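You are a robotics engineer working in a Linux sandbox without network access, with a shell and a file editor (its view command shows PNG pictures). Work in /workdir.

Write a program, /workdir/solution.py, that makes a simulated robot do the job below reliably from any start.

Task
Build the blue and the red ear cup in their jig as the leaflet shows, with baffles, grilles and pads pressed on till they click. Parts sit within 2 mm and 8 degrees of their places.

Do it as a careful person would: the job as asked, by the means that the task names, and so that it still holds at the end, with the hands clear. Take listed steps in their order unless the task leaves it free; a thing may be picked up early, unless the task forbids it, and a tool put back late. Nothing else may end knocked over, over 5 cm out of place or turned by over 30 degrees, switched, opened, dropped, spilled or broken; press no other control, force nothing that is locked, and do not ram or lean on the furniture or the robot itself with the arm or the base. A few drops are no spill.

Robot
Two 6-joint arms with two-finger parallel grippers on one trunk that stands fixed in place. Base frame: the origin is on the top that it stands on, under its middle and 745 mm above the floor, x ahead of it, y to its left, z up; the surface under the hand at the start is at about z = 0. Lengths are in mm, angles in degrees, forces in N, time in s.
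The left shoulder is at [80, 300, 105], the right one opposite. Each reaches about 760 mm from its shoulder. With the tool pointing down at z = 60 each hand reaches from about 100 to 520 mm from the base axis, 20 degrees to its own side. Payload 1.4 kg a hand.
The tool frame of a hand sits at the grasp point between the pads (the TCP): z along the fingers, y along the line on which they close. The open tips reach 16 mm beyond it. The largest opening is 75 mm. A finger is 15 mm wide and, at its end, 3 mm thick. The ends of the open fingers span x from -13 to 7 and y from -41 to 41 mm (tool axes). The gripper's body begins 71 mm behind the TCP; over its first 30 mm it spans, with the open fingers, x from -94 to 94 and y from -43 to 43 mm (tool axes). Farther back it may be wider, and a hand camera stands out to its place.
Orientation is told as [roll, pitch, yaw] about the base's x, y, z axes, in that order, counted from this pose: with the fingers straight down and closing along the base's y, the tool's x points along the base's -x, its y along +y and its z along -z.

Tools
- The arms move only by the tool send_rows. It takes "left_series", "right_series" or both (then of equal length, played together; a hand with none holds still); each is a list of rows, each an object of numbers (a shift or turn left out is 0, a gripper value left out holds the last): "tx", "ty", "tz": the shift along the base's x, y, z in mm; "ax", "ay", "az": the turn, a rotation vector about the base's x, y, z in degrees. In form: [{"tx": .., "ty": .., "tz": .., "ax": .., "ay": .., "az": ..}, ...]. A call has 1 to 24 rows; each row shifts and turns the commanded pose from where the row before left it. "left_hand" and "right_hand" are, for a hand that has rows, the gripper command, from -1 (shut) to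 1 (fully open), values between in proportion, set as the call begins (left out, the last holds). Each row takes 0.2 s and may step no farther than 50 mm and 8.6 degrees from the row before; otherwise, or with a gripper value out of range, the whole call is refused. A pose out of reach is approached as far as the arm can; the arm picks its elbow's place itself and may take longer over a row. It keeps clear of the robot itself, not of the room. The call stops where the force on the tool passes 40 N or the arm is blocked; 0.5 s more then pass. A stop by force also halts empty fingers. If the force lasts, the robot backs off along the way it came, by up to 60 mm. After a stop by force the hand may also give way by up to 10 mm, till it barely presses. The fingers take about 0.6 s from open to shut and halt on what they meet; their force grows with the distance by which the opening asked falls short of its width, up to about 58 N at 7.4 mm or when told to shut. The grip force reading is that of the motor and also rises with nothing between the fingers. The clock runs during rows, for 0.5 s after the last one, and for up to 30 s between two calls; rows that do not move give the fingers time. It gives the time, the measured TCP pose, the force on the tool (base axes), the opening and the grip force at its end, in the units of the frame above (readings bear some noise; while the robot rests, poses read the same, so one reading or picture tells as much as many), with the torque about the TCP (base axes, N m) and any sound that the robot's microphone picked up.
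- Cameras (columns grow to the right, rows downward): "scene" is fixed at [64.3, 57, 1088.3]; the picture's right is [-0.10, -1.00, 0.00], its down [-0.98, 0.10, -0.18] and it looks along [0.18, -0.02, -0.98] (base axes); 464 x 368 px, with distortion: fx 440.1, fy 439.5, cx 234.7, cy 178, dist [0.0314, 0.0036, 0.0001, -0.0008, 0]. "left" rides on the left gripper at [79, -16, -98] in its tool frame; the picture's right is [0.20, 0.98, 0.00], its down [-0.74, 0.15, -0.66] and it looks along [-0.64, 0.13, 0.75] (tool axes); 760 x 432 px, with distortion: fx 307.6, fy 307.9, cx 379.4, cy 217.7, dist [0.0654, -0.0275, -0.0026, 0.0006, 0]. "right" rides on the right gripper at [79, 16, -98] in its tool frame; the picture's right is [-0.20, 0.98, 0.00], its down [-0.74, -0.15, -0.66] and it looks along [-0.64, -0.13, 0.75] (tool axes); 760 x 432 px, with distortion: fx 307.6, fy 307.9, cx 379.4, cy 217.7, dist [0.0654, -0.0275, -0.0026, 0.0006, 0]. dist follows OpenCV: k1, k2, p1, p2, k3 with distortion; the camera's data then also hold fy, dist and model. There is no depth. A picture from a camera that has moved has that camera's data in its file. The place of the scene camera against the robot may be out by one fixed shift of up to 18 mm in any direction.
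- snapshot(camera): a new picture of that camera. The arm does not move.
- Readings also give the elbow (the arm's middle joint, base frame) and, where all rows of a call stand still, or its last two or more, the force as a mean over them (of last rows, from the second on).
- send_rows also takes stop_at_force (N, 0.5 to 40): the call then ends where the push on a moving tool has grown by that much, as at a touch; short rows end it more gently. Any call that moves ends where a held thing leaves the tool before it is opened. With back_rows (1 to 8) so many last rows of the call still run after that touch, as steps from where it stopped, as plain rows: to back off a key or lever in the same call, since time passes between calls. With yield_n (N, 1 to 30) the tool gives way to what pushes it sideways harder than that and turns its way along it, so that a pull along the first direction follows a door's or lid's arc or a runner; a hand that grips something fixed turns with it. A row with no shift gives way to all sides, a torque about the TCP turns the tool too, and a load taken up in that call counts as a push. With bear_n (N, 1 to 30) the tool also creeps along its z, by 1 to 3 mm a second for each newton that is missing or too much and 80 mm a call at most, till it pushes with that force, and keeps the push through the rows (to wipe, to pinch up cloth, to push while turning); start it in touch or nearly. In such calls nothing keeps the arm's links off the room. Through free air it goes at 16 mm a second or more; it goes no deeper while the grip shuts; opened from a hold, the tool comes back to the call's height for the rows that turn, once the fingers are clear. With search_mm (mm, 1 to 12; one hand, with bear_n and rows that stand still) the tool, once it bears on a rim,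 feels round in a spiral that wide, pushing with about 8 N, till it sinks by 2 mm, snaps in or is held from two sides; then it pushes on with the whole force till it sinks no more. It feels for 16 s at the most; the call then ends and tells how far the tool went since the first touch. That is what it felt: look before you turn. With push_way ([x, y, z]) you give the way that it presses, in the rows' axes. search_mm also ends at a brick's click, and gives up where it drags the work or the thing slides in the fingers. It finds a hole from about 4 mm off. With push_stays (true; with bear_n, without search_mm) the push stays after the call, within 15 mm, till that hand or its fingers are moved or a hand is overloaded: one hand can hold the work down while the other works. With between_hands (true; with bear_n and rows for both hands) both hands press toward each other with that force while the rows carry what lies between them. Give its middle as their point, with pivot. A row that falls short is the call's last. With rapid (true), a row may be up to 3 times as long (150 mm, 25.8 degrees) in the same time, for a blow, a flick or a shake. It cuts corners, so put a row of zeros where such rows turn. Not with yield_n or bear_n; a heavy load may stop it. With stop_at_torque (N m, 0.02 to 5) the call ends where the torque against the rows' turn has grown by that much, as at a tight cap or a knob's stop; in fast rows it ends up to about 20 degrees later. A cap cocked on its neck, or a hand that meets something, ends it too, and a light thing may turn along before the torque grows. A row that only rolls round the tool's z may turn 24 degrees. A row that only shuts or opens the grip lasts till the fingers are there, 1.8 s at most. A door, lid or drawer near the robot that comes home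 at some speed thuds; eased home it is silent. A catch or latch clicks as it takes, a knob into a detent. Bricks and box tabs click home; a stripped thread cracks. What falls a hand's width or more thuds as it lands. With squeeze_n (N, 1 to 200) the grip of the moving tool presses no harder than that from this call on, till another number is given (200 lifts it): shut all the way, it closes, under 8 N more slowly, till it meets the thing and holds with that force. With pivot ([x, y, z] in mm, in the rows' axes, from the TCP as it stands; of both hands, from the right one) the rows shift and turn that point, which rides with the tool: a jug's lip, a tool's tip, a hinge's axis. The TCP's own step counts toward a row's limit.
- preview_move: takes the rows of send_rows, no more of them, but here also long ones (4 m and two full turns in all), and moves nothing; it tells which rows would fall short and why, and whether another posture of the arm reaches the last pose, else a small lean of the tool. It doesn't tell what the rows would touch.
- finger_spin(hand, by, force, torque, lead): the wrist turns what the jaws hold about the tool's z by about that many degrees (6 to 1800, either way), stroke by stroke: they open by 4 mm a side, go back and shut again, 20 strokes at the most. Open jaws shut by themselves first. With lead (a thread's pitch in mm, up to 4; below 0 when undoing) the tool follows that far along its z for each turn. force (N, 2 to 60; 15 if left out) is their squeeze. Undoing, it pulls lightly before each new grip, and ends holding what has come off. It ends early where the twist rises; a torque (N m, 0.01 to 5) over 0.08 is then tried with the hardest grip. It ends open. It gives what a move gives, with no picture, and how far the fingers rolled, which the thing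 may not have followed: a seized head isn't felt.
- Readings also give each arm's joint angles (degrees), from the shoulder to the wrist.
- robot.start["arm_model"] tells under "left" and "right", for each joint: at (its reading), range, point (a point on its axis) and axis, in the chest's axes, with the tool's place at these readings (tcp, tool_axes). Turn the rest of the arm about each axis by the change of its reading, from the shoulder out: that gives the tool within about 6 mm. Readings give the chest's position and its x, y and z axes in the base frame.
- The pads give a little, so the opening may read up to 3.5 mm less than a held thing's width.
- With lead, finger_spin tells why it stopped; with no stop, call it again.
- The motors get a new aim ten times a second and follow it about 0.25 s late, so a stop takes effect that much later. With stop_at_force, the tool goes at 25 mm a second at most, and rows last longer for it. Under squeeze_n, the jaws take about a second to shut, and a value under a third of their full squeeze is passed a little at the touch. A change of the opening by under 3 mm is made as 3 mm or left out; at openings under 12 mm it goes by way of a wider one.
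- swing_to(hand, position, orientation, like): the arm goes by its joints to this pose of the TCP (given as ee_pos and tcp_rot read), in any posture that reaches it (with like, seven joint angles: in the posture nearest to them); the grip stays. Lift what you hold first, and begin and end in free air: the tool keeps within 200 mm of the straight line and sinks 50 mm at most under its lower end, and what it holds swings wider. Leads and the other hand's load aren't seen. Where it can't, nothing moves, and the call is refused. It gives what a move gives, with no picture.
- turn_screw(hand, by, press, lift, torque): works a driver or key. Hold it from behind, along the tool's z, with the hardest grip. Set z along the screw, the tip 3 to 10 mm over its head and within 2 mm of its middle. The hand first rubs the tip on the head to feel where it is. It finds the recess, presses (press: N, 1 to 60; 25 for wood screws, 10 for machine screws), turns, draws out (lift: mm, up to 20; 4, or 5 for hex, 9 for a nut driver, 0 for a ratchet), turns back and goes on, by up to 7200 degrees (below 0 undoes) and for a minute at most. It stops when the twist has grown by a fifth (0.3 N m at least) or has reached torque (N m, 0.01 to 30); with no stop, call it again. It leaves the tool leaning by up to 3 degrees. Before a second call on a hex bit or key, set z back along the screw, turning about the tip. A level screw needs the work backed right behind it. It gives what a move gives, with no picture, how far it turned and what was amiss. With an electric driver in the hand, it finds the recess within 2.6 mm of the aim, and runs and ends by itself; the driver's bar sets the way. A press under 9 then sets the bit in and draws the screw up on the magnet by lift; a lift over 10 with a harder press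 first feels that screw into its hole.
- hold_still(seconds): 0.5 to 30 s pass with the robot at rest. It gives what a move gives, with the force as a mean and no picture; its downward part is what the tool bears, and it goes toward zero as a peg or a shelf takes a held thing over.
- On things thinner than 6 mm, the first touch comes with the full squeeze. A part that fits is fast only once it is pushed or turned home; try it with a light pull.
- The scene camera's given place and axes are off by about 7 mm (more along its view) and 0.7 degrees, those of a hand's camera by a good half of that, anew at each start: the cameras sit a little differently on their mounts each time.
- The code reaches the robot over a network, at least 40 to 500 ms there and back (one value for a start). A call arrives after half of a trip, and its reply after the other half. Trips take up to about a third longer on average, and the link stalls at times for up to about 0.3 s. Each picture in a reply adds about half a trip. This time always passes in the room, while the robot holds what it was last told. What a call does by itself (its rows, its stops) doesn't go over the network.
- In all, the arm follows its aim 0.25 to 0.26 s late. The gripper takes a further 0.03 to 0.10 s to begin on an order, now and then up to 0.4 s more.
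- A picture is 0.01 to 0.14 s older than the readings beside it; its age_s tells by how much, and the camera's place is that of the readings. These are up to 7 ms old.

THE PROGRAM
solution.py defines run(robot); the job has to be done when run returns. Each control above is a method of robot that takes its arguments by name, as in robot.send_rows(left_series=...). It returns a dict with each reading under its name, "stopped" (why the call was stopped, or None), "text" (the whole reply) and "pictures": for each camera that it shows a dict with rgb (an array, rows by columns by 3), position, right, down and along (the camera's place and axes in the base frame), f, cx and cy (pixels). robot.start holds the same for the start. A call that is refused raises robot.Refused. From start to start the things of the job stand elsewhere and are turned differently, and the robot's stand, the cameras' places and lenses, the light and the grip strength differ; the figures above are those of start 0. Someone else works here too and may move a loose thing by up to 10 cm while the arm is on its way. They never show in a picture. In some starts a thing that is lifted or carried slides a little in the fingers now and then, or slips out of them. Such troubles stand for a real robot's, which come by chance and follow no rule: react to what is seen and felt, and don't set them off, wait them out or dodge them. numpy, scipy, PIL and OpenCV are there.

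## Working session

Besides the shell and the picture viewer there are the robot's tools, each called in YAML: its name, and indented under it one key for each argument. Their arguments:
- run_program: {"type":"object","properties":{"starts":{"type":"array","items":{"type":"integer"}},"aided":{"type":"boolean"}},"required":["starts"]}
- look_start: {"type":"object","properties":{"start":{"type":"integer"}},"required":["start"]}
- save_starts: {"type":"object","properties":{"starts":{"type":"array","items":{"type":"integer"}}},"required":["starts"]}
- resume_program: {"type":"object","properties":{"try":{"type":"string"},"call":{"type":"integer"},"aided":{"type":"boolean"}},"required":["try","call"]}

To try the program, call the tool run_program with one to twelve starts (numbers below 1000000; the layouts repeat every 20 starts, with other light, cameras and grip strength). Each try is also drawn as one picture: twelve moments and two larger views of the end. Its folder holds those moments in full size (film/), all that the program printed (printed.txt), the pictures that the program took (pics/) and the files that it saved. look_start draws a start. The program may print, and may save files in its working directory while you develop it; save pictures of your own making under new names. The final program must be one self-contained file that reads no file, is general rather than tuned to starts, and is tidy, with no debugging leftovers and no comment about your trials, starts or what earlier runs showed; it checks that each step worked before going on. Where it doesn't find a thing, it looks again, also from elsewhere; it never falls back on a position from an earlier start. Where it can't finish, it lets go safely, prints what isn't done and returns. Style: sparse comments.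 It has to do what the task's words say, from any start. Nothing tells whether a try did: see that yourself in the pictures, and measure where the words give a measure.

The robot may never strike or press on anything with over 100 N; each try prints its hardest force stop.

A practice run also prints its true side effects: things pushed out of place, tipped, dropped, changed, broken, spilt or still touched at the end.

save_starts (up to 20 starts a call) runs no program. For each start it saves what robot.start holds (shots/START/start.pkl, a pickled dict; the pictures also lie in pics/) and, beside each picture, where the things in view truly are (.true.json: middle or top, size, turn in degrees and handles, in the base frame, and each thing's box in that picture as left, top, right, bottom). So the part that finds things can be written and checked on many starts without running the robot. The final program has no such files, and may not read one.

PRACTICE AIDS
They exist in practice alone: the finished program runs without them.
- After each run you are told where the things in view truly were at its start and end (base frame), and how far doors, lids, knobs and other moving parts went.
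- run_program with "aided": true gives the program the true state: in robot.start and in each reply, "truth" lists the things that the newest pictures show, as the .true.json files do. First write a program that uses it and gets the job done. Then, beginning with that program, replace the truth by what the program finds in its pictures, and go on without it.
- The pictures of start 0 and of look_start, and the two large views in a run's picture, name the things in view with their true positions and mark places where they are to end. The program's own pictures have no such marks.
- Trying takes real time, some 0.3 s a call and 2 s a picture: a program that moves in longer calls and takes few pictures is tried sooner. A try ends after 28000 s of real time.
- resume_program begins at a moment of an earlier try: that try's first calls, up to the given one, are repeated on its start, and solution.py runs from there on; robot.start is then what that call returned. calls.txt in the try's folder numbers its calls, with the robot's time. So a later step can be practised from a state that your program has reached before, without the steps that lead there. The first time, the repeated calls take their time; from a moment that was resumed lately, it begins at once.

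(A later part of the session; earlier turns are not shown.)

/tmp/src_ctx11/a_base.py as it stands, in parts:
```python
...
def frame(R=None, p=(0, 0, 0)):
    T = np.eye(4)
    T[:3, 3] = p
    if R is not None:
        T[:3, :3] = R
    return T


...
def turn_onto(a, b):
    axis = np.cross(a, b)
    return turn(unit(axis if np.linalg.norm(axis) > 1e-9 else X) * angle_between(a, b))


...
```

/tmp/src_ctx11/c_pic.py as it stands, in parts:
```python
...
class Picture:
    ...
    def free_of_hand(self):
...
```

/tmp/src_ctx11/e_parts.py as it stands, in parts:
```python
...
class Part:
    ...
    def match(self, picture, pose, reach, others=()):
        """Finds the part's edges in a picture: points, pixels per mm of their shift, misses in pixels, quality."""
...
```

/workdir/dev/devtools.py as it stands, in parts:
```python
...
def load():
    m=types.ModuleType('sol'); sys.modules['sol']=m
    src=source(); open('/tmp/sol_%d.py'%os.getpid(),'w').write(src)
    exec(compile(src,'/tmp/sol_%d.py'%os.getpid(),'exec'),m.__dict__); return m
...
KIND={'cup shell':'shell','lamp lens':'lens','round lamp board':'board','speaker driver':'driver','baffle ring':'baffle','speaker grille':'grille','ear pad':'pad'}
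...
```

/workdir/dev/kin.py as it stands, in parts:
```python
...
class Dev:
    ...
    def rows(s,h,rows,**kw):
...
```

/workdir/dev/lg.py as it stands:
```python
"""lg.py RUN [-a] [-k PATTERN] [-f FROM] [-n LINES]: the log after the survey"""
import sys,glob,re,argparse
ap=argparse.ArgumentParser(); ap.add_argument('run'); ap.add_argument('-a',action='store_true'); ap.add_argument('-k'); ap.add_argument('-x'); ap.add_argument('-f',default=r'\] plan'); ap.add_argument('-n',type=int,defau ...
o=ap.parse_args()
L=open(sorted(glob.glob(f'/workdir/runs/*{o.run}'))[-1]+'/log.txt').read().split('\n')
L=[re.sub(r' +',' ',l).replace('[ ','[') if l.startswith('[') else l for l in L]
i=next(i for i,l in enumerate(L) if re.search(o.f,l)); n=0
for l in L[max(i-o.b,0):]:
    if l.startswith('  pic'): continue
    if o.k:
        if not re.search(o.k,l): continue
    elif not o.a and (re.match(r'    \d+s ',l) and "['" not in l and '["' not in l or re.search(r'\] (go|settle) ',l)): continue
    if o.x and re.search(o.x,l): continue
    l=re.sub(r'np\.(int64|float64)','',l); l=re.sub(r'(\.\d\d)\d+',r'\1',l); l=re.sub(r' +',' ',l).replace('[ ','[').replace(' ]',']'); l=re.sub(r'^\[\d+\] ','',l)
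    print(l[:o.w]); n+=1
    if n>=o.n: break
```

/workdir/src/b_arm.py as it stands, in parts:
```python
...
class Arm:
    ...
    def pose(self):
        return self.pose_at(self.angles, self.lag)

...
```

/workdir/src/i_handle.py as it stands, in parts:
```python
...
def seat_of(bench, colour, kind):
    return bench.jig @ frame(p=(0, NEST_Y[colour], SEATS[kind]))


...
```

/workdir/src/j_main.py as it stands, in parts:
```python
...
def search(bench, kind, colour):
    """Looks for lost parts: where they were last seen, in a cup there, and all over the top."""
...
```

```bash
cd /workdir; cp -r src /tmp/src_ctx12; cat dev/t17.py; grep -n "sight grille" runs/042_start92/log.txt | head -60; grep -n "TROUBLE" runs/04[12]*/log.txt
```

```text
"""offline: does a looser shell fit at the aim pictures explain the true lateral error?"""
import sys,glob,os,pickle,re,collections; sys.path.insert(0,'/workdir/dev')
import devtools as D, numpy as np
m=D.load(); S=collections.defaultdict(list)
ZT=dict(shell=20,lens=13.5,board=21,baffle=33,driver=36,grille=41,pad=46)
for pat in sys.argv[1:]:
  for run in sorted(glob.glob(f'/workdir/runs/{pat}*')):
    if not os.path.exists(run+'/data.pkl'): continue
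    d=pickle.load(open(run+'/data.pkl','rb')); b=d['bench']
    if not d['truths'] or not d['truths'][-1]: continue
    kind=None
    for l in open(run+'/log.txt'):
        g=re.search(r'\] plan (\w+) (blue|red)',l)
        if g: kind,c=g[1],g[2]; n=0
        g=re.match(r'  pic (\d+)',l)
        if g: i=int(g[1])
        if '] aim' in l and kind!='shell' and n<3:
            n+=1
            p=d['pics'][i]; p.free=p.free_of_hand()
            if not hasattr(p,'lag'): continue
            s=[s for s in d['sights'] if s[0]==i and s[1]==kind][0]
            held=m.Part(kind,s[2],p.pose@s[3]); est=held.middle
            seat=m.seat_of(b,c,kind)[:3,3]+[0,0,m.SHAPES[kind].height/2]
            near=lambda k:min((t for t in d['truths'][i] if D.KIND.get(t['name'])==k),key=lambda t:np.linalg.norm(t['centre']-est),default=None)
            t,sh=near(kind),near('shell')
            if t is None or sh is None: continue
            e=(est-seat)-(np.array(t['centre'])-np.r_[sh['centre'][:2],ZT[kind]])
            if np.abs(e).max()>6: continue
            ray=m.unit(est-p.pose[:3,3]); a=m.unit(ray*[1,1,0]); sd=np.cross(m.Z,a)
            k=list(m.SEATS).index(kind)
            others=[held]+[m.Part(q,None,m.seat_of(b,c,q)) for q in list(m.SEATS)[(4 if k>3 else 1):k] if q!='board']
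            row=[e@a,e@sd,e[2]]
            for reaches,lee in (((2,1,.7),[1,1,.15]),((3,2,1,.7),[1.5,1.5,.15])):
                shell=m.Part('shell',c,m.seat_of(b,c,'shell'))
                if k>3: shell.shape=m.CLOSED_CUP
                p0=shell.pose; shell.fit([p],reaches,lee+[.05]*3,others,slack=.01); v=(shell.pose-p0)[:3,3]
                row+=[v@a,v@sd,shell.agreement]
            S[kind].append(row)
pickle.dump(dict(S),open('/tmp/t17.pkl','wb'))
for k,v in S.items():
    w=np.array(v); print(k,len(w),'sd along,side',w[:,:2].std(0).round(2),*[f'| shift sd {w[:,j:j+2].std(0).round(2)} after {(w[:,:2]-w[:,j:j+2]).std(0).round(2)} mean {(w[:,:2]-w[:,j:j+2]).mean(0).round(2)} agr {w[:,j+2].mean():.2f}' for j in (3,6)])
1258:  sight grille pic 133 agr 0.85 at [ 318.7 -485.2   11. ] tilt 10.2 moved [-0.1  1.9 -0.4] TRUE [317.0, -485.0, 16.0] t0 y-90.0
1590:  sight grille pic 162 agr 0.74 at [342.4 126.9  10.1] tilt 1.4 moved [ 2.5 -0.7 -1. ] TRUE [340.0, 127.0, 10.0] t0 y-125.0
1593:  sight grille pic 163 agr 0.74 at [341.8 127.4   9.5] tilt 0.6 moved [-0.5  0.5 -0.6] TRUE [340.0, 127.0, 10.0] t0 y-125.0
1594:  sight grille pic 163 agr 0.56 at [341.1 129.5  12.6] tilt 2.5 moved [-0.3  1.  -0.5] TRUE [340.0, 127.0, 10.0] t0 y-125.0
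1595:  sight grille pic 163 agr 0.53 at [343.3 125.2   7.2] tilt 2.8 moved [-0.3  0.   0.1] TRUE [340.0, 127.0, 10.0] t0 y-125.0
1628:  sight grille pic 164 agr 0.27 at [340.2 129.1   9.5] tilt 0.9 moved [-1.6  1.7  0. ] TRUE [340.0, 127.0, 10.0] t0 y-125.0
1652:  sight grille pic 168 agr 0.59 at [343.  126.5   7.7] tilt 1.2 moved [ 2.7 -0.4 -0.3] TRUE [340.0, 127.0, 10.0] t0 y-125.0
1655:  sight grille pic 169 agr 0.82 at [342.6 125.9   8.3] tilt 1.3 moved [-0.3 -0.6  0.6] TRUE [340.0, 127.0, 10.0] t0 y-125.0
1656:  sight grille pic 169 agr 0.69 at [340.8 126.4  10.4] tilt 0.3 moved [ 0.3 -0.4 -0.3] TRUE [340.0, 127.0, 10.0] t0 y-125.0
1657:  sight grille pic 169 agr 0.49 at [345.8 126.2   5.5] tilt 0.9 moved [ 0.4 -0.2  0.8] TRUE [340.0, 127.0, 10.0] t0 y-125.0
1694:  sight grille pic 170 agr 0.72 at [338.1 128.3   8. ] tilt 1.1 moved [-4.4  2.4 -0.3] TRUE [340.0, 127.0, 10.0] t0 y-125.0
1697:  sight grille pic 171 agr 0.77 at [337.9 128.9   9.3] tilt 1.9 moved [-0.4  0.7  1.3] TRUE [340.0, 127.0, 10.0] t0 y-125.0
1698:  sight grille pic 171 agr 0.76 at [339.1 128.6  11.1] tilt 0.7 moved [-0.8  1.1  0.1] TRUE [340.0, 127.0, 10.0] t0 y-125.0
1699:  sight grille pic 171 agr 0.48 at [336.9 129.9   5.1] tilt 1.4 moved [0.5 0.7 0. ] TRUE [340.0, 127.0, 10.0] t0 y-125.0
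1717:  sight grille pic 172 agr 0.65 at [336.9 130.2  38.1] tilt 1.5 moved [-0.3  0.2  0.5] TRUE [340.0, 128.0, 38.0] t0 y-125.0
1718:  sight grille pic 172 agr 0.56 at [335.9 130.9  37.5] tilt 0.2 moved [-1.3  0.8 -0.1] TRUE [340.0, 128.0, 38.0] t0 y-125.0
1726:  sight grille pic 173 agr 0.86 at [298.1 -82.3  65.5] tilt 0.3 moved [-0.2 -0.4  0.6] TRUE [297.0, -83.0, 67.0] t1 y112.0
1727:  sight grille pic 173 agr 0.90 at [297.2 -82.7  67. ] tilt 1.4 moved [-1.2 -0.8  2.1] TRUE [297.0, -83.0, 67.0] t1 y112.0
1735:  sight grille pic 174 agr 0.87 at [296.4 -81.2  51.6] tilt 0.4 moved [-0.1 -0.2  0.3] TRUE [295.0, -82.0, 53.0] t2 y113.0
1736:  sight grille pic 174 agr 0.91 at [295.9 -81.5  52.5] tilt 1.5 moved [-0.7 -0.4  1.2] TRUE [295.0, -82.0, 53.0] t2 y113.0
1743:  sight grille pic 175 agr 0.87 at [297.1 -83.1  48.3] tilt 0.4 moved [-0.1 -0.   0.1] TRUE [296.0, -84.0, 49.0] t1 y111.0
1744:  sight grille pic 175 agr 0.87 at [296.7 -83.3  49. ] tilt 1.4 moved [-0.5 -0.2  0.8] TRUE [296.0, -84.0, 49.0] t1 y111.0
1751:  sight grille pic 176 agr 0.85 at [296.8 -82.5  48.2] tilt 0.4 moved [-0.1 -0.   0.1] TRUE [295.0, -84.0, 49.0] t1 y111.0
1752:  sight grille pic 176 agr 0.85 at [296.3 -82.7  49. ] tilt 1.3 moved [-0.6 -0.2  1. ] TRUE [295.0, -84.0, 49.0] t1 y111.0
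1761:  sight grille pic 177 agr 0.63 at [297.2 -81.9  41.4] tilt 0.1 moved [0.5 0.6 0.8] TRUE [296.0, -83.0, 42.0] t0 y111.0
1762:  sight grille pic 177 agr 0.63 at [297.1 -81.8  41.9] tilt 2.5 moved [ 0.4  0.6 -0.8] TRUE [296.0, -83.0, 42.0] t0 y111.0
1763:  sight grille pic 177 agr 0.32 at [297.1 -82.2  47.3] tilt 4.8 moved [ 0.3  0.4 -0.9] TRUE [296.0, -83.0, 42.0] t0 y111.0
1789:  sight grille pic 178 agr 0.62 at [297.  -82.4  40.6] tilt 0.0 moved [ 0.3  0.1 -0.1] TRUE [296.0, -83.0, 41.0] t0 y112.0
1790:  sight grille pic 178 agr 0.55 at [297.5 -82.5  41.7] tilt 1.5 moved [ 0.8 -0.1 -1. ] TRUE [296.0, -83.0, 41.0] t0 y112.0
1791:  sight grille pic 178 agr 0.68 at [298.4 -81.6  39.6] tilt 0.9 moved [ 1.2  0.4 -1.9] TRUE [296.0, -83.0, 41.0] t0 y112.0
1801:  sight grille pic 179 agr 0.54 at [ 319.1 -490.1   11.5] tilt 9.3 moved [ 0.4 -4.8  0.4] TRUE [317.0, -485.0, 16.0] t0 y-90.0
1804:  sight grille pic 180 agr 0.44 at [ 319.  -490.6   11.3] tilt 7.7 moved [-0.1 -0.3 -0.2] TRUE [317.0, -485.0, 16.0] t0 y-90.0
1805:  sight grille pic 180 agr 0.29 at [ 318.4 -488.1   14.5] tilt 8.6 moved [-0.1 -0.7  0.1] TRUE [317.0, -485.0, 16.0] t0 y-90.0
1806:  sight grille pic 180 agr 0.37 at [ 320.1 -492.9    8.4] tilt 9.1 moved [ 0.5 -0.  -0. ] TRUE [317.0, -485.0, 16.0] t0 y-90.0
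1836:  sight grille pic 181 agr 0.49 at [ 319.5 -490.1   33. ] tilt 7.6 moved [ 0.2 -0.5  0.3] TRUE [316.0, -485.0, 37.0] t0 y-90.0
1837:  sight grille pic 181 agr 0.50 at [ 319.5 -489.6   33.7] tilt 5.6 moved [0.2 0.2 0.9] TRUE [316.0, -485.0, 37.0] t0 y-90.0
1838:  sight grille pic 181 agr 0.48 at [ 320.3 -491.3   31.6] tilt 7.5 moved [ 0.9 -0.9  2.7] TRUE [316.0, -485.0, 37.0] t0 y-90.0
1839:  sight grille pic 181 agr 0.52 at [ 319.9 -489.3   31.5] tilt 15.2 moved [ 0.7  0.3 -0.9] TRUE [316.0, -485.0, 37.0] t0 y-90.0
1840:  sight grille pic 181 agr 0.55 at [ 319.5 -489.    35.1] tilt 3.1 moved [0.2 0.6 1.9] TRUE [316.0, -485.0, 37.0] t0 y-90.0
1841:  sight grille pic 181 agr 0.21 at [ 319.8 -490.8   31.6] tilt 32.4 moved [ 0.8 -1.7 -0.2] TRUE [316.0, -485.0, 37.0] t0 y-90.0
1842:  sight grille pic 181 agr 0.24 at [ 319.  -488.8   33. ] tilt 18.4 moved [-0.8  1.7 -0.4] TRUE [316.0, -485.0, 37.0] t0 y-90.0
1843:  sight grille pic 181 agr 0.26 at [ 320.4 -491.6   25.4] tilt 6.7 moved [ 0.8 -0.4  0.5] TRUE [316.0, -485.0, 37.0] t0 y-90.0
1850:  sight grille pic 182 agr 0.50 at [ 296.8 -187.3   68.3] tilt 0.2 moved [0.2 0.1 0. ] TRUE [292.0, -190.0, 74.0] t7 y1.0
1851:  sight grille pic 182 agr 0.55 at [ 295.4 -188.4   70.6] tilt 3.1 moved [-1.5 -0.9  2.4] TRUE [292.0, -190.0, 74.0] t7 y1.0
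1859:  sight grille pic 183 agr 0.52 at [ 297.2 -186.6   50.6] tilt 0.5 moved [-0.   0.1 -0.1] TRUE [293.0, -189.0, 57.0] t7 y1.0
1860:  sight grille pic 183 agr 0.48 at [ 296.7 -187.9   51.7] tilt 2.5 moved [-0.6 -1.1  1. ] TRUE [293.0, -189.0, 57.0] t7 y1.0
1869:  sight grille pic 184 agr 0.51 at [ 297.  -186.6   48.5] tilt 1.0 moved [-0.  -0.  -0.1] TRUE [293.0, -189.0, 55.0] t8 y1.0
1870:  sight grille pic 184 agr 0.48 at [ 296.5 -188.1   49.7] tilt 2.5 moved [-0.6 -1.4  1.2] TRUE [293.0, -189.0, 55.0] t8 y1.0
1879:  sight grille pic 185 agr 0.29 at [ 296.6 -187.    40.7] tilt 0.1 moved [ 0.1 -0.5  0. ] TRUE [292.0, -190.0, 44.0] t9 y0.0
1880:  sight grille pic 185 agr 0.62 at [ 295.  -188.6   43. ] tilt 2.0 moved [-1.4 -2.   0.4] TRUE [292.0, -190.0, 44.0] t9 y0.0
1881:  sight grille pic 185 agr 0.13 at [ 296.2 -186.7   47.8] tilt 2.5 moved [-0.8 -0.2 -0.8] TRUE [292.0, -190.0, 44.0] t9 y0.0
1888:  sight grille pic 186 agr 0.15 at [ 296.6 -186.4   40.9] tilt 0.0 moved [0.1 0.1 0.2] TRUE [292.0, -190.0, 44.0] t9 y0.0
1889:  sight grille pic 186 agr 0.51 at [ 293.4 -185.8   42.1] tilt 0.9 moved [-3.1  0.7 -0.6] TRUE [292.0, -190.0, 44.0] t9 y0.0
1890:  sight grille pic 186 agr 0.76 at [ 292.4 -188.1   43.7] tilt 5.8 moved [-2.4  0.7  0.7] TRUE [292.0, -190.0, 44.0] t9 y0.0
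1898:  sight grille pic 187 agr 0.10 at [ 296.6 -186.6   40.7] tilt 0.0 moved [ 0.1 -0.   0.1] TRUE [292.0, -190.0, 44.0] t9 y0.0
1899:  sight grille pic 187 agr 0.37 at [ 295.1 -188.4   43.2] tilt 1.3 moved [-1.5 -2.   0.5] TRUE [292.0, -190.0, 44.0] t9 y0.0
1900:  sight grille pic 187 agr 0.75 at [ 292.1 -189.    44.5] tilt 8.3 moved [-0.1 -0.8  0.8] TRUE [292.0, -190.0, 44.0] t9 y0.0
1909:  sight grille pic 188 agr 0.76 at [ 293.2 -189.8   43.9] tilt 7.6 moved [ 1.  -0.8 -0.6] TRUE [292.0, -190.0, 44.0] t9 y0.0
1912:  sight grille pic 189 agr 0.68 at [ 292.7 -189.7   44.1] tilt 7.4 moved [-0.5  0.2  0.2] TRUE [292.0, -190.0, 44.0] t9 y0.0
1913:  sight grille pic 189 agr 0.74 at [ 290.8 -189.9   46.3] tilt 6.2 moved [-0.  -0.1 -0.6] TRUE [292.0, -190.0, 44.0] t9 y0.0
runs/041_start85/log.txt:774:[468] TROUBLE a board is not where it was
runs/041_start85/log.txt:1368:[851] TROUBLE the fingers do not get down to a driver
runs/041_start86/log.txt:735:[459] TROUBLE there is no clear way to a board
runs/042_start88/log.txt:462:[354] TROUBLE there is no clear way to a lens
runs/042_start89/log.txt:928:[597] TROUBLE there is no clear way to a board
runs/042_start92/log.txt:1620:[918] TROUBLE the fingers do not get down to a grille
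runs/042_start92/log.txt:1629:[935] TROUBLE a grille is not where it was
runs/042_start92/log.txt:1682:[973] TROUBLE the fingers do not get down to a grille
runs/042_start92/log.txt:1902:[1094] TROUBLE a grille does not sit well in the red cup
runs/042_start92/log.txt:2002:[1176] TROUBLE there is no clear way to a pad
runs/042_start94/log.txt:658:[457] TROUBLE a board is not where it was
runs/042_start95/log.txt:944:[619] TROUBLE there is no clear way to a board
runs/042_start95/log.txt:951:[621] TROUBLE there is no clear way to a board
runs/042_start95/log.txt:957:[623] TROUBLE there is no clear way to a board
```

```bash
cd /workdir; cat > dev/t18.py <<'E'
"""offline: refit a part in a picture from level guesses along the ray"""
import sys,pickle; sys.path.insert(0,'/workdir/dev')
import devtools as D, numpy as np
np.set_printoptions(precision=2,suppress=True,linewidth=200)
m=D.load(); d=pickle.load(open(f'/workdir/runs/{sys.argv[1]}/data.pkl','rb')); kind=sys.argv[2]
for i in map(int,sys.argv[3:]):
    p=d['pics'][i]; p.free=p.free_of_hand()
    s=[s for s in d['sights'] if s[0]==i and s[1]==kind][0]
    part=m.Part(kind,s[2],p.pose@s[3]); b=part.pose; mid=part.middle; ray=mid-p.pose[:3,3]
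    t=min((t for t in d['truths'][i] if D.KIND.get(t['name'])==kind),key=lambda t:np.linalg.norm(t['centre']-mid))
    print(i,mid,round(part.tilt,1),s[4],'TRUE',t['centre'],t['tilt'])
    for lev in (0,1):
      for up in (-6,-3,0,3,6):
        R=m.turn_onto(b[:3,2],m.Z)@b[:3,:3] if lev else b[:3,:3]
        part.pose=m.frame(R,mid+up*ray/ray[2]-R[:,2]*part.shape.height/2)
        part.fit([p],(3,2,1,.7),[2,2,2,3,3,3],slack=.01)
        print('   ',lev,up,part.middle,round(part.tilt,1),round(part.agreement,2))
E
python dev/t18.py 042_start92 grille 133 179 180 181 182; grep -n "found grille" runs/042_start92/log.txt
```

```text
133 [ 318.75 -485.25   11.05] 10.2 0.8518518518518519 TRUE [317.0, -485.0, 16.0] 0
    0 -6 [ 318.94 -488.38    5.37] 9.7 0.83
    0 -3 [ 318.82 -486.9     8.22] 9.6 0.83
    0 0 [ 318.77 -485.37   10.91] 9.5 0.85
    0 3 [ 319.03 -483.58   13.74] 10.1 0.75
    0 6 [ 319.04 -482.26   16.18] 9.5 0.77
    1 -6 [ 318.88 -488.66    6.29] 2.3 0.84
    1 -3 [ 318.74 -487.3     9.11] 1.7 0.94
    1 0 [ 318.65 -486.04   11.57] 0.4 0.91
    1 3 [ 318.57 -484.77   14.02] 1.1 0.91
    1 6 [ 318.49 -483.39   16.66] 2.3 0.92
179 [ 319.1  -490.13   11.46] 9.3 0.5386390000581741 TRUE [317.0, -485.0, 16.0] 0
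    0 -6 [ 320.92 -494.79    5.62] 8.1 0.46
    0 -3 [ 319.46 -491.79    8.79] 9.1 0.45
    0 0 [ 319.04 -490.05   11.71] 8.9 0.53
    0 3 [ 318.85 -489.03   13.1 ] 7.5 0.52
    0 6 [ 317.74 -486.91   16.84] 7.8 0.37
    1 -6 [ 321.29 -495.58    6.64] 1.1 0.37
    1 -3 [ 319.99 -491.73    9.41] 4.6 0.48
    1 0 [ 318.92 -489.29   12.64] 3.2 0.6
    1 3 [ 318.56 -487.15   15.07] 1.6 0.67
    1 6 [ 318.13 -485.56   17.16] 0.3 0.62
180 [ 319.03 -490.58   11.3 ] 7.7 0.43900650039409533 TRUE [317.0, -485.0, 16.0] 0
    0 -6 [ 321.52 -495.81    6.11] 7.3 0.41
    0 -3 [ 320.19 -492.99    8.76] 7.5 0.32
    0 0 [ 318.99 -490.34   11.52] 6.2 0.47
    0 3 [ 318.49 -487.91   14.44] 3.0 0.6
    0 6 [ 318.11 -486.38   16.32] 1.7 0.78
    1 -6 [ 321.02 -494.74    4.37] 0.4 0.3
    1 -3 [ 320.65 -492.73    9.33] 4.6 0.42
    1 0 [ 318.85 -489.32   13.14] 3.1 0.53
    1 3 [ 318.2  -486.91   15.64] 1.2 0.75
    1 6 [ 318.08 -485.71   16.93] 0.2 0.7
181 [ 319.46 -490.08   33.04] 7.6 0.49009760055277085 TRUE [316.0, -485.0, 37.0] 0
    0 -6 [ 320.96 -496.12   27.81] 8.3 0.38
    0 -3 [ 320.86 -492.26   30.55] 8.3 0.44
    0 0 [ 319.69 -490.07   33.18] 6.4 0.52
    0 3 [ 318.34 -487.51   36.27] 3.8 0.68
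    0 6 [ 317.43 -483.29   38.19] 8.5 0.62
    1 -6 [ 320.77 -495.66   26.71] 0.9 0.27
    1 -3 [ 320.77 -492.16   29.64] 0.9 0.35
    1 0 [ 319.72 -489.68   33.98] 2.8 0.49
    1 3 [ 317.73 -485.86   38.32] 1.0 0.94
    1 6 [ 317.57 -485.16   39.08] 0.3 0.94
182 [ 296.78 -187.33   68.3 ] 0.2 0.5036461326864458 TRUE [292.0, -190.0, 74.0] 7
    0 -6 [ 301.39 -185.8    62.83] 0.9 0.39
    0 -3 [ 299.2  -186.26   65.61] 1.3 0.45
    0 0 [ 296.65 -187.65   68.55] 1.1 0.51
    0 3 [ 294.34 -188.78   72.21] 4.1 0.69
    0 6 [ 292.76 -189.17   73.28] 2.3 0.46
    1 -6 [ 301.36 -185.85   62.87] 0.9 0.38
    1 -3 [ 299.19 -186.28   65.66] 1.4 0.43
    1 0 [ 296.63 -187.69   68.6 ] 1.0 0.51
    1 3 [ 294.33 -188.8    72.23] 4.1 0.69
    1 6 [ 293.14 -188.97   73.45] 4.2 0.58
213:[126] found grille None [339.9 127.6  11.1] 1 0.67
214:[126] found grille None [ 318.8 -487.1   11.4] 11 0.57
1646:[947] found grille None [340.5 126.9   8. ] 4 0.76
```

```bash
cd /workdir; cat > dev/t19.py <<'E'
import sys,glob,re,collections,numpy as np
S=collections.defaultdict(list)
for f in sorted(glob.glob('runs/04[12]*/log.txt')):
    kind=None
    for l in open(f):
        g=re.match(r'  sight (\w+) pic',l)
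        if g and g[1]!='shell' : kind=g[1]
        g2=re.search(r'\] plan (aside )?(\w+)',l)
        if g2: k2=g2[2]
        g=re.search(r'\] (held|slid) \[.*\] \[(.*)\]',l)
        if g:
            v=[float(x) for x in g[2].split()]; S[k2].append(max([v[0]-.13]+v[1:]))
for k,v in S.items(): print(k,len(v),np.percentile(v,[1,5,10,25,50,75]).round(2))
E
python dev/t19.py; python dev/lg.py 042_start92 -f 1590 -n 100 -w 170 -a | head -120
```

```text
shell 152 [0.63 0.71 0.73 0.77 0.81 0.84]
lens 179 [0.64 0.7  0.71 0.76 0.8  0.85]
board 203 [0.42 0.5  0.62 0.7  0.78 0.86]
baffle 129 [0.8  0.83 0.86 0.91 0.94 0.96]
driver 185 [0.68 0.73 0.76 0.79 0.84 0.89]
grille 126 [0.52 0.67 0.79 0.87 0.93 0.96]
pad 130 [0.62 0.68 0.7  0.74 0.8  0.85]Traceback (most recent call last):
  File "/workdir/dev/lg.py", line 7, in <module>
    i=next(i for i,l in enumerate(L) if re.search(o.f,l)); n=0
StopIteration
```

```bash
cd /workdir; sed -n 1584,1700p runs/042_start92/log.txt | cut -c1-190
```

```text
[896] plan grille blue [340. 128.  11.] 3.7 ('right', np.int64(315), 0)
[896] go right [340. 128.  63.] -0.4793335224308919 None
    932s r n4 tip [ 297.4 -186.    64.7] F [1.6 0.5 0.4] gap 58.9 {'right_hand': 0.5733333333333333} 
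    935s r n13 tip [346.6 137.3  47.6] F [-6.7 -8.2 -4.4] gap 58.9 {'right_hand': 0.5733333333333333} 
[903] go right [340. 128.  55.] 3.1847304955183375 11
  pic 162 right
  sight grille pic 162 agr 0.74 at [342.4 126.9  10.1] tilt 1.4 moved [ 2.5 -0.7 -1. ] TRUE [340.0, 127.0, 10.0] t0 y-125.0
    937s r n5 tip [338.6 123.5   9.1] F [5.8 7.7 2.3] gap 58.7  
  pic 163 right
  sight grille pic 163 agr 0.74 at [341.8 127.4   9.5] tilt 0.6 moved [-0.5  0.5 -0.6] TRUE [340.0, 127.0, 10.0] t0 y-125.0
  sight grille pic 163 agr 0.56 at [341.1 129.5  12.6] tilt 2.5 moved [-0.3  1.  -0.5] TRUE [340.0, 127.0, 10.0] t0 y-125.0
  sight grille pic 163 agr 0.53 at [343.3 125.2   7.2] tilt 2.8 moved [-0.3  0.   0.1] TRUE [340.0, 127.0, 10.0] t0 y-125.0
    938s r n2 tip [339.3 122.9   8.4] F [ 9.2 10.3  3.9] gap 58.7  
    939s r n2 tip [342.4 129.5  16.3] F [ -7.9 -10.   -2.4] gap 58.9  
    940s r n2 tip [342.7 127.    9.9] F [-5.9 -7.1 -2.7] gap 58.9  
    941s r n2 tip [343.6 127.7   8. ] F [5.3 7.3 2.9] gap 58.9  
    942s r n2 tip [344.5 129.2  12.2] F [-3.2 -4.2 -0.1] gap 58.9  
    944s r n2 tip [343.1 129.9  17.3] F [-6.6 -8.9 -2. ] gap 58.9  
    944s r n2 tip [342.8 128.9  13.8] F [-4.  -5.8 -1.8] gap 58.9  
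    946s r n2 tip [340.3 127.6  11. ] F [-5.8 -9.3 -1.9] gap 58.9  
    947s r n2 tip [343.6 127.8   8. ] F [3.5 4.7 0.5] gap 58.9  
    948s r n2 tip [344.4 131.2  16.4] F [-5.9 -9.6 -1.6] gap 58.9  
[911] regained right [0. 0. 0.] [ 0.05 -0.01  0.31 -0.34 -0.   -0.01]
[911] settle right 9 [ -2.57  -3.77 -11.21  -0.21   0.94   0.12]
    950s r n3 tip [342.4 127.5   7.2] F [ 7.2 10.   3.3] gap 58.7  
    951s r n2 tip [344.8 130.5  14.7] F [ -7.7 -10.1  -2.4] gap 58.9  
    952s r n2 tip [341.5 126.2   9.4] F [-5.5 -7.4 -3.3] gap 58.9  
    953s r n2 tip [343.4 127.9   8.1] F [0.1 0.7 0. ] gap 58.9  
    954s r n2 tip [342.9 127.6   8.3] F [-5.3 -5.6 -1.5] gap 58.9  
    955s r n2 tip [343.1 127.4   8. ] F [2.7 3.9 1.7] gap 58.7  
    956s r n2 tip [343.1 127.6   8.4] F [-4.7 -6.2 -2.1] gap 58.9  
    957s r n2 tip [341.7 127.7   7.6] F [-4.  -5.7 -2.3] gap 58.9  
    958s r n2 tip [341.  128.7   7.5] F [-1.8 -2.3 -1.1] gap 58.9  
    959s r n2 tip [341.3 129.   10.9] F [-6.6 -8.6 -2.9] gap 58.9  
[918] regained right [0. 0. 0.] [ 0.07 -0.08  0.44 -0.28  0.01 -0.02]
[918] settle right 9 [ 0.56 -1.51 -5.71 -0.34  0.34  0.18]
[918] TROUBLE the fingers do not get down to a grille
    962s r n8 tip [368.  163.7  62.2] F [-3.9 -5.3 -5.3] gap 58.9  
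step grille blue call 846
[928] plan grille blue [342. 127.   9.] 5.1 ('right', np.int64(75), 13)
    974s r n14 tip [334.8 128.3  51.2] F [ 0.8  1.2 -0.7] gap 58.9 {'right_hand': 0.5733333333333333} 
    976s r n5 tip [343.7 126.5  40.1] F [3.2 3.8 0.1] gap 58.9 {'right_hand': 0.5733333333333333} 
[934] go right [342. 125.  64.] 14.162064083505868 17
  pic 164 right
  sight grille pic 164 agr 0.27 at [340.2 129.1   9.5] tilt 0.9 moved [-1.6  1.7  0. ] TRUE [340.0, 127.0, 10.0] t0 y-125.0
[935] TROUBLE a grille is not where it was
    978s r n5 tip [353.4 144.8  63.7] F [-2.1 -3.9 -1.4] gap 58.9  
step grille blue call 851
    982s r n14 tip [ 441.1 -274.   139.1] F [8.6 0.7 2.8] gap 58.9  
    985s r n13 tip [ 233.6 -419.   125.7] F [ 4.  -1.5  2.8] gap 58.9  
[939] go right [ 232. -420.  140.] 12.408525816718992 25
    988s l n12 tip [341.  128.1 133.4] F [-8.   4.3 -4.9] gap 0.0 {'left_hand': -1.0} 
[941] go left [342. 127. 150.] 4.477024141304355 10
  pic 165 left
    991s l n11 tip [340.9 126.2 110.7] F [ 5.2 -4.1  2.8] gap 0.0 {'left_hand': -1.0} 
[943] go left [342. 127. 130.] 11.162271675886174 9
  pic 166 left
    995s l n14 tip [332.3 132.7 113. ] F [-4.3  4.4 -4.2] gap 0.0 {'left_hand': -1.0} 
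    997s l n5 tip [341.6 125.3 113.7] F [-5.2  5.2 -3.2] gap 0.0 {'left_hand': -1.0} 
[946] go left [342. 127. 130.] 10.746978458850606 17
  pic 167 left
[947] fit grille None [339.83 127.4   10.  ] (np.float64(0.76), array([340.5, 126.9,   8. ]), 4)
[947] found grille None [340.5 126.9   8. ] 4 0.76
[954] plan grille blue [340. 127.   8.] 4.6 ('left', np.int64(345), 9)
    1006s l n4 tip [342.  124.6 113.7] F [-1.7  0.9 -1.9] gap 58.6 {'left_hand': 0.5733333333333333} 
    1009s l n14 tip [340.9 128.   47.3] F [ 0.1 -1.6  3.2] gap 58.6 {'left_hand': 0.5733333333333333} 
[959] go left [340. 127.  61.] 31.50237636486176 12
  pic 168 left
  sight grille pic 168 agr 0.59 at [343.  126.5   7.7] tilt 1.2 moved [ 2.7 -0.4 -0.3] TRUE [340.0, 127.0, 10.0] t0 y-125.0
    1011s l n5 tip [344.1 126.8  17.8] F [0.5 1.1 2.5] gap 58.6  
  pic 169 left
  sight grille pic 169 agr 0.82 at [342.6 125.9   8.3] tilt 1.3 moved [-0.3 -0.6  0.6] TRUE [340.0, 127.0, 10.0] t0 y-125.0
  sight grille pic 169 agr 0.69 at [340.8 126.4  10.4] tilt 0.3 moved [ 0.3 -0.4 -0.3] TRUE [340.0, 127.0, 10.0] t0 y-125.0
  sight grille pic 169 agr 0.49 at [345.8 126.2   5.5] tilt 0.9 moved [ 0.4 -0.2  0.8] TRUE [340.0, 127.0, 10.0] t0 y-125.0
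    1012s l n3 tip [339.9 127.3   7.8] F [ 5.5 -2.4  0.4] gap 58.6  
    1013s l n2 tip [339.5 126.6   7.6] F [ 0.5  0.1 -0.1] gap 58.5  
    1014s l n2 tip [339.5 126.4   7.6] F [1.1 0.  1.3] gap 58.6  
    1015s l n2 tip [339.4 126.5   7.5] F [ 1.   0.2 -0.1] gap 58.6  
    1016s l n2 tip [339.6 126.8   7.4] F [-1.7  1.5  1. ] gap 58.6  
    1017s l n2 tip [339.9 127.    7.5] F [ 1.9 -0.4  0.8] gap 58.6  
    1018s l n2 tip [339.9 127.5   7.5] F [-0.6  1.2  0. ] gap 58.6  
    1019s l n2 tip [339.8 126.9   7.4] F [-1.3  1.8  0.7] gap 58.6  
    1020s l n2 tip [340.1 127.2   7.4] F [-2.6  0.7  1.5] gap 58.6  
    1022s l n2 tip [340.3 127.5   7.2] F [-2.4  1.8  1.2] gap 58.6  
[967] regained left [0. 0. 0.] [-0.12  0.06 -0.   -0.05  0.01 -0.  ]
[967] settle left 9 [ 3.52 -1.95 -2.21 -0.08 -0.95 -0.04]
    1023s l n2 tip [340.8 127.7   7.7] F [-0.4  1.7 -0.7] gap 58.6  
    1024s l n2 tip [343.8 124.6   7.7] F [-0.1  1.3  1.1] gap 58.6  
    1025s l n2 tip [343.9 124.9   7.7] F [-2.1  0.6  0. ] gap 58.6  
    1026s l n2 tip [344.1 125.2   7.7] F [-3.2  3.  -1. ] gap 58.6  
    1027s l n2 tip [344.3 125.2   7.5] F [-1.1 -0.8 -0.7] gap 58.6  
    1028s l n2 tip [344.1 125.    7.5] F [-3.2  1.  -1.2] gap 58.6  
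    1029s l n2 tip [344.2 125.    7.6] F [-2.1  0.  -0.3] gap 58.6  
    1030s l n2 tip [344.4 125.2   7.7] F [-2.3  0.2 -1.1] gap 58.6  
    1031s l n2 tip [344.2 125.    7.7] F [0.1 0.  0.4] gap 58.6  
    1032s l n2 tip [344.  124.8   7.6] F [-0.7  0.   0.1] gap 58.6  
[973] regained left [0. 0. 0.] [-0.    0.04 -0.02  0.01 -0.   -0.  ]
[973] settle left 9 [-0.18  0.77 -2.59  0.02 -0.54  0.15]
[973] TROUBLE the fingers do not get down to a grille
    1036s l n9 tip [344.5 124.3  55.7] F [ 1.4  0.5 -3.3] gap 58.6  
step grille blue call 893
[983] plan grille blue [343. 126.   8.] 6.0 ('right', np.int64(165), 0)
[989] go left [232. 420. 140.] 10.637204590881481 None
[989] go left [236. 376. 140.] 12.679067219359027 None
    1049s l n11 tip [249.3 338.5 128.5] F [ 2.6 -0.3  2.3] gap 58.6  
[991] go left [246. 338. 140.] 15.142477155739925 9
    1053s r n14 tip [ 431.6 -250.9  126.1] F [-7.3 -1.2 -3.6] gap 58.9 {'right_hand': 0.5733333333333333} 
    1057s r n16 tip [348.2 139.4  48.9] F [-2.7 -3.6 -1.6] gap 58.9 {'right_hand': 0.5733333333333333} 
[994] go right [342. 125.  62.] 6.304850096494292 28
  pic 170 right
  sight grille pic 170 agr 0.72 at [338.1 128.3   8. ] tilt 1.1 moved [-4.4  2.4 -0.3] TRUE [340.0, 127.0, 10.0] t0 y-125.0
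    1059s r n6 tip [339.7 126.5   9. ] F [ 5.8 11.1  1.5] gap 58.9  
  pic 171 right
  sight grille pic 171 agr 0.77 at [337.9 128.9   9.3] tilt 1.9 moved [-0.4  0.7  1.3] TRUE [340.0, 127.0, 10.0] t0 y-125.0
  sight grille pic 171 agr 0.76 at [339.1 128.6  11.1] tilt 0.7 moved [-0.8  1.1  0.1] TRUE [340.0, 127.0, 10.0] t0 y-125.0
  sight grille pic 171 agr 0.48 at [336.9 129.9   5.1] tilt 1.4 moved [0.5 0.7 0. ] TRUE [340.0, 127.0, 10.0] t0 y-125.0
    1060s r n2 tip [338.9 127.5   7.9] F [ 3.8 11.2  0.9] gap 58.9  
```

```bash
cd /workdir; cat > dev/t20.py <<'E'
"""offline: board yaw in the seated check versus truth"""
import sys,glob,os,pickle,re; sys.path.insert(0,'/workdir/dev')
import devtools as D, numpy as np
np.set_printoptions(precision=1,suppress=True,linewidth=200)
m=D.load(); rows=[]
for pat in sys.argv[1:]:
  for run in sorted(glob.glob(f'/workdir/runs/{pat}*')):
    if not os.path.exists(run+'/data.pkl'): continue
    d=pickle.load(open(run+'/data.pkl','rb')); b=d['bench']
    for l in open(run+'/log.txt'):
        g=re.match(r'step (\w+) (blue|red)',l)
        if g: kind,c=g[1],g[2]
        g=re.match(r'  pic (\d+)',l)
        if g: i=int(g[1])
        if '] rests board' in l:
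            p=d['pics'][i]; p.free=p.free_of_hand()
            ss=[s for s in d['sights'] if s[0]==i and s[1]=='board']
            part=m.Part('board',None,p.pose@ss[0][3]); est=part.middle; p0=part.pose
            t=min((t for t in d['truths'][i] if D.KIND.get(t['name'])=='board'),key=lambda t:np.linalg.norm(t['centre']-est),default=None)
            if t is None or np.linalg.norm(t['centre']-est)>8: continue
            yaw=lambda T:(np.degrees(np.arctan2(T[1,0],T[0,0])))%180-90
            shell=m.Part('shell',c,m.seat_of(b,c,'shell'))
            row=[t['yaw']%180-90,yaw(p0),float(l.split()[-1])]
            for lee in (4,15):
                part.pose=p0; part.fit([p],(1.5,1,.7,.7),[.6,.6,1,.7,.7,lee],[shell],slack=.01); row+=[yaw(part.pose)]
            rows.append(row+[part.agreement]); print(run[-11:],c,i,np.array(row),round(part.agreement,2))
w=np.array(rows)
for j in (1,3,4): print(j,(w[:,j]-w[:,0]).mean(),(w[:,j]-w[:,0]).std(),np.polyfit(w[:,0],w[:,j],1))
E
python dev/t20.py 040 041 042
```

```text
040_start80 blue 104 [1.  0.7 0.6 0.9 1.1] 0.72
040_start80 red 114 [ 0.  -0.3  0.4 -0.4 -0.4] 0.93
040_start81 blue 87 [0.  0.1 0.2 0.3 0.3] 0.8
040_start81 red 96 [ 1.  -0.2  0.1 -0.2 -0.2] 0.93
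040_start82 blue 99 [1.  1.1 1.  1.2 1.3] 0.89
040_start82 red 110 [0.  0.7 0.6 1.1 3.1] 0.8
040_start83 blue 90 [0.  0.4 0.5 0.2 0.2] 0.69
040_start83 red 105 [-4.  -2.6  2.5 -3.4 -3.7] 0.98
041_start84 blue 91 [0.  0.5 0.5 0.6 0.7] 0.88
041_start84 red 102 [1.  0.7 0.6 0.7 0.7] 0.91
041_start85 blue 136 [-1.  -0.5  0.5 -0.7 -0.9] 0.9
041_start85 red 145 [-2.  -2.2  2.1 -2.4 -2.4] 0.95
041_start86 blue 107 [-1.  -0.8  0.7 -0.8 -0.8] 0.54
041_start86 red 117 [ 0.  -0.   0.1  0.1  0. ] 0.89
041_start87 blue 89 [-1.   0.2  0.   0.1  0.1] 0.84
041_start87 red 98 [1.  1.4 1.2 1.6 1.7] 0.83
042_start88 blue 96 [0.  1.1 1.1 1.9 2.9] 0.78
042_start88 red 111 [0.  0.1 0.2 0.2 0.2] 0.85
042_start89 blue 107 [1.  1.4 1.6 1.7 1.8] 0.63
042_start89 red 116 [ 0.  -0.   0.1 -0.   0. ] 0.92
042_start89 red 117 [0.  0.1 0.2 0.1 0.1] 0.93
042_start90 blue 107 [-1.  -0.8  0.8 -0.7 -0.7] 0.85
042_start90 red 118 [0.  0.1 0.1 0.2 0.3] 0.78
042_start91 blue 107 [ 0.  -0.6  0.6 -0.7 -0.7] 0.92
042_start91 red 117 [ 0.  -0.4  0.4 -0.5 -0.6] 0.94
042_start92 blue 109 [ 0.  -0.7  0.6 -0.7 -0.7] 0.85
042_start92 red 121 [ 0.  -0.3  0.2 -0.3 -0.3] 0.92
042_start93 blue 98 [0.  0.1 0.2 0.1 0.1] 0.82
042_start93 red 107 [0.  0.2 0.3 0.3 0.3] 0.94
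042_start94 blue 105 [ 0.  -0.1  0.1 -0.1 -0. ] 0.86
042_start94 red 115 [4.  1.6 1.8 2.3 2.8] 0.9
042_start95 blue 105 [ 0.  -0.1  0.2 -0.2 -0.3] 0.9
042_start95 red 125 [1.  0.7 0.6 0.6 0.6] 0.64
1 0.021047888164935018 0.6653195313127412 [0.6 0. ]
3 0.06682977123410158 0.657088004165506 [0.8 0.1]
4 0.16986793691126614 0.8796472679339458 [0.8 0.2]
```

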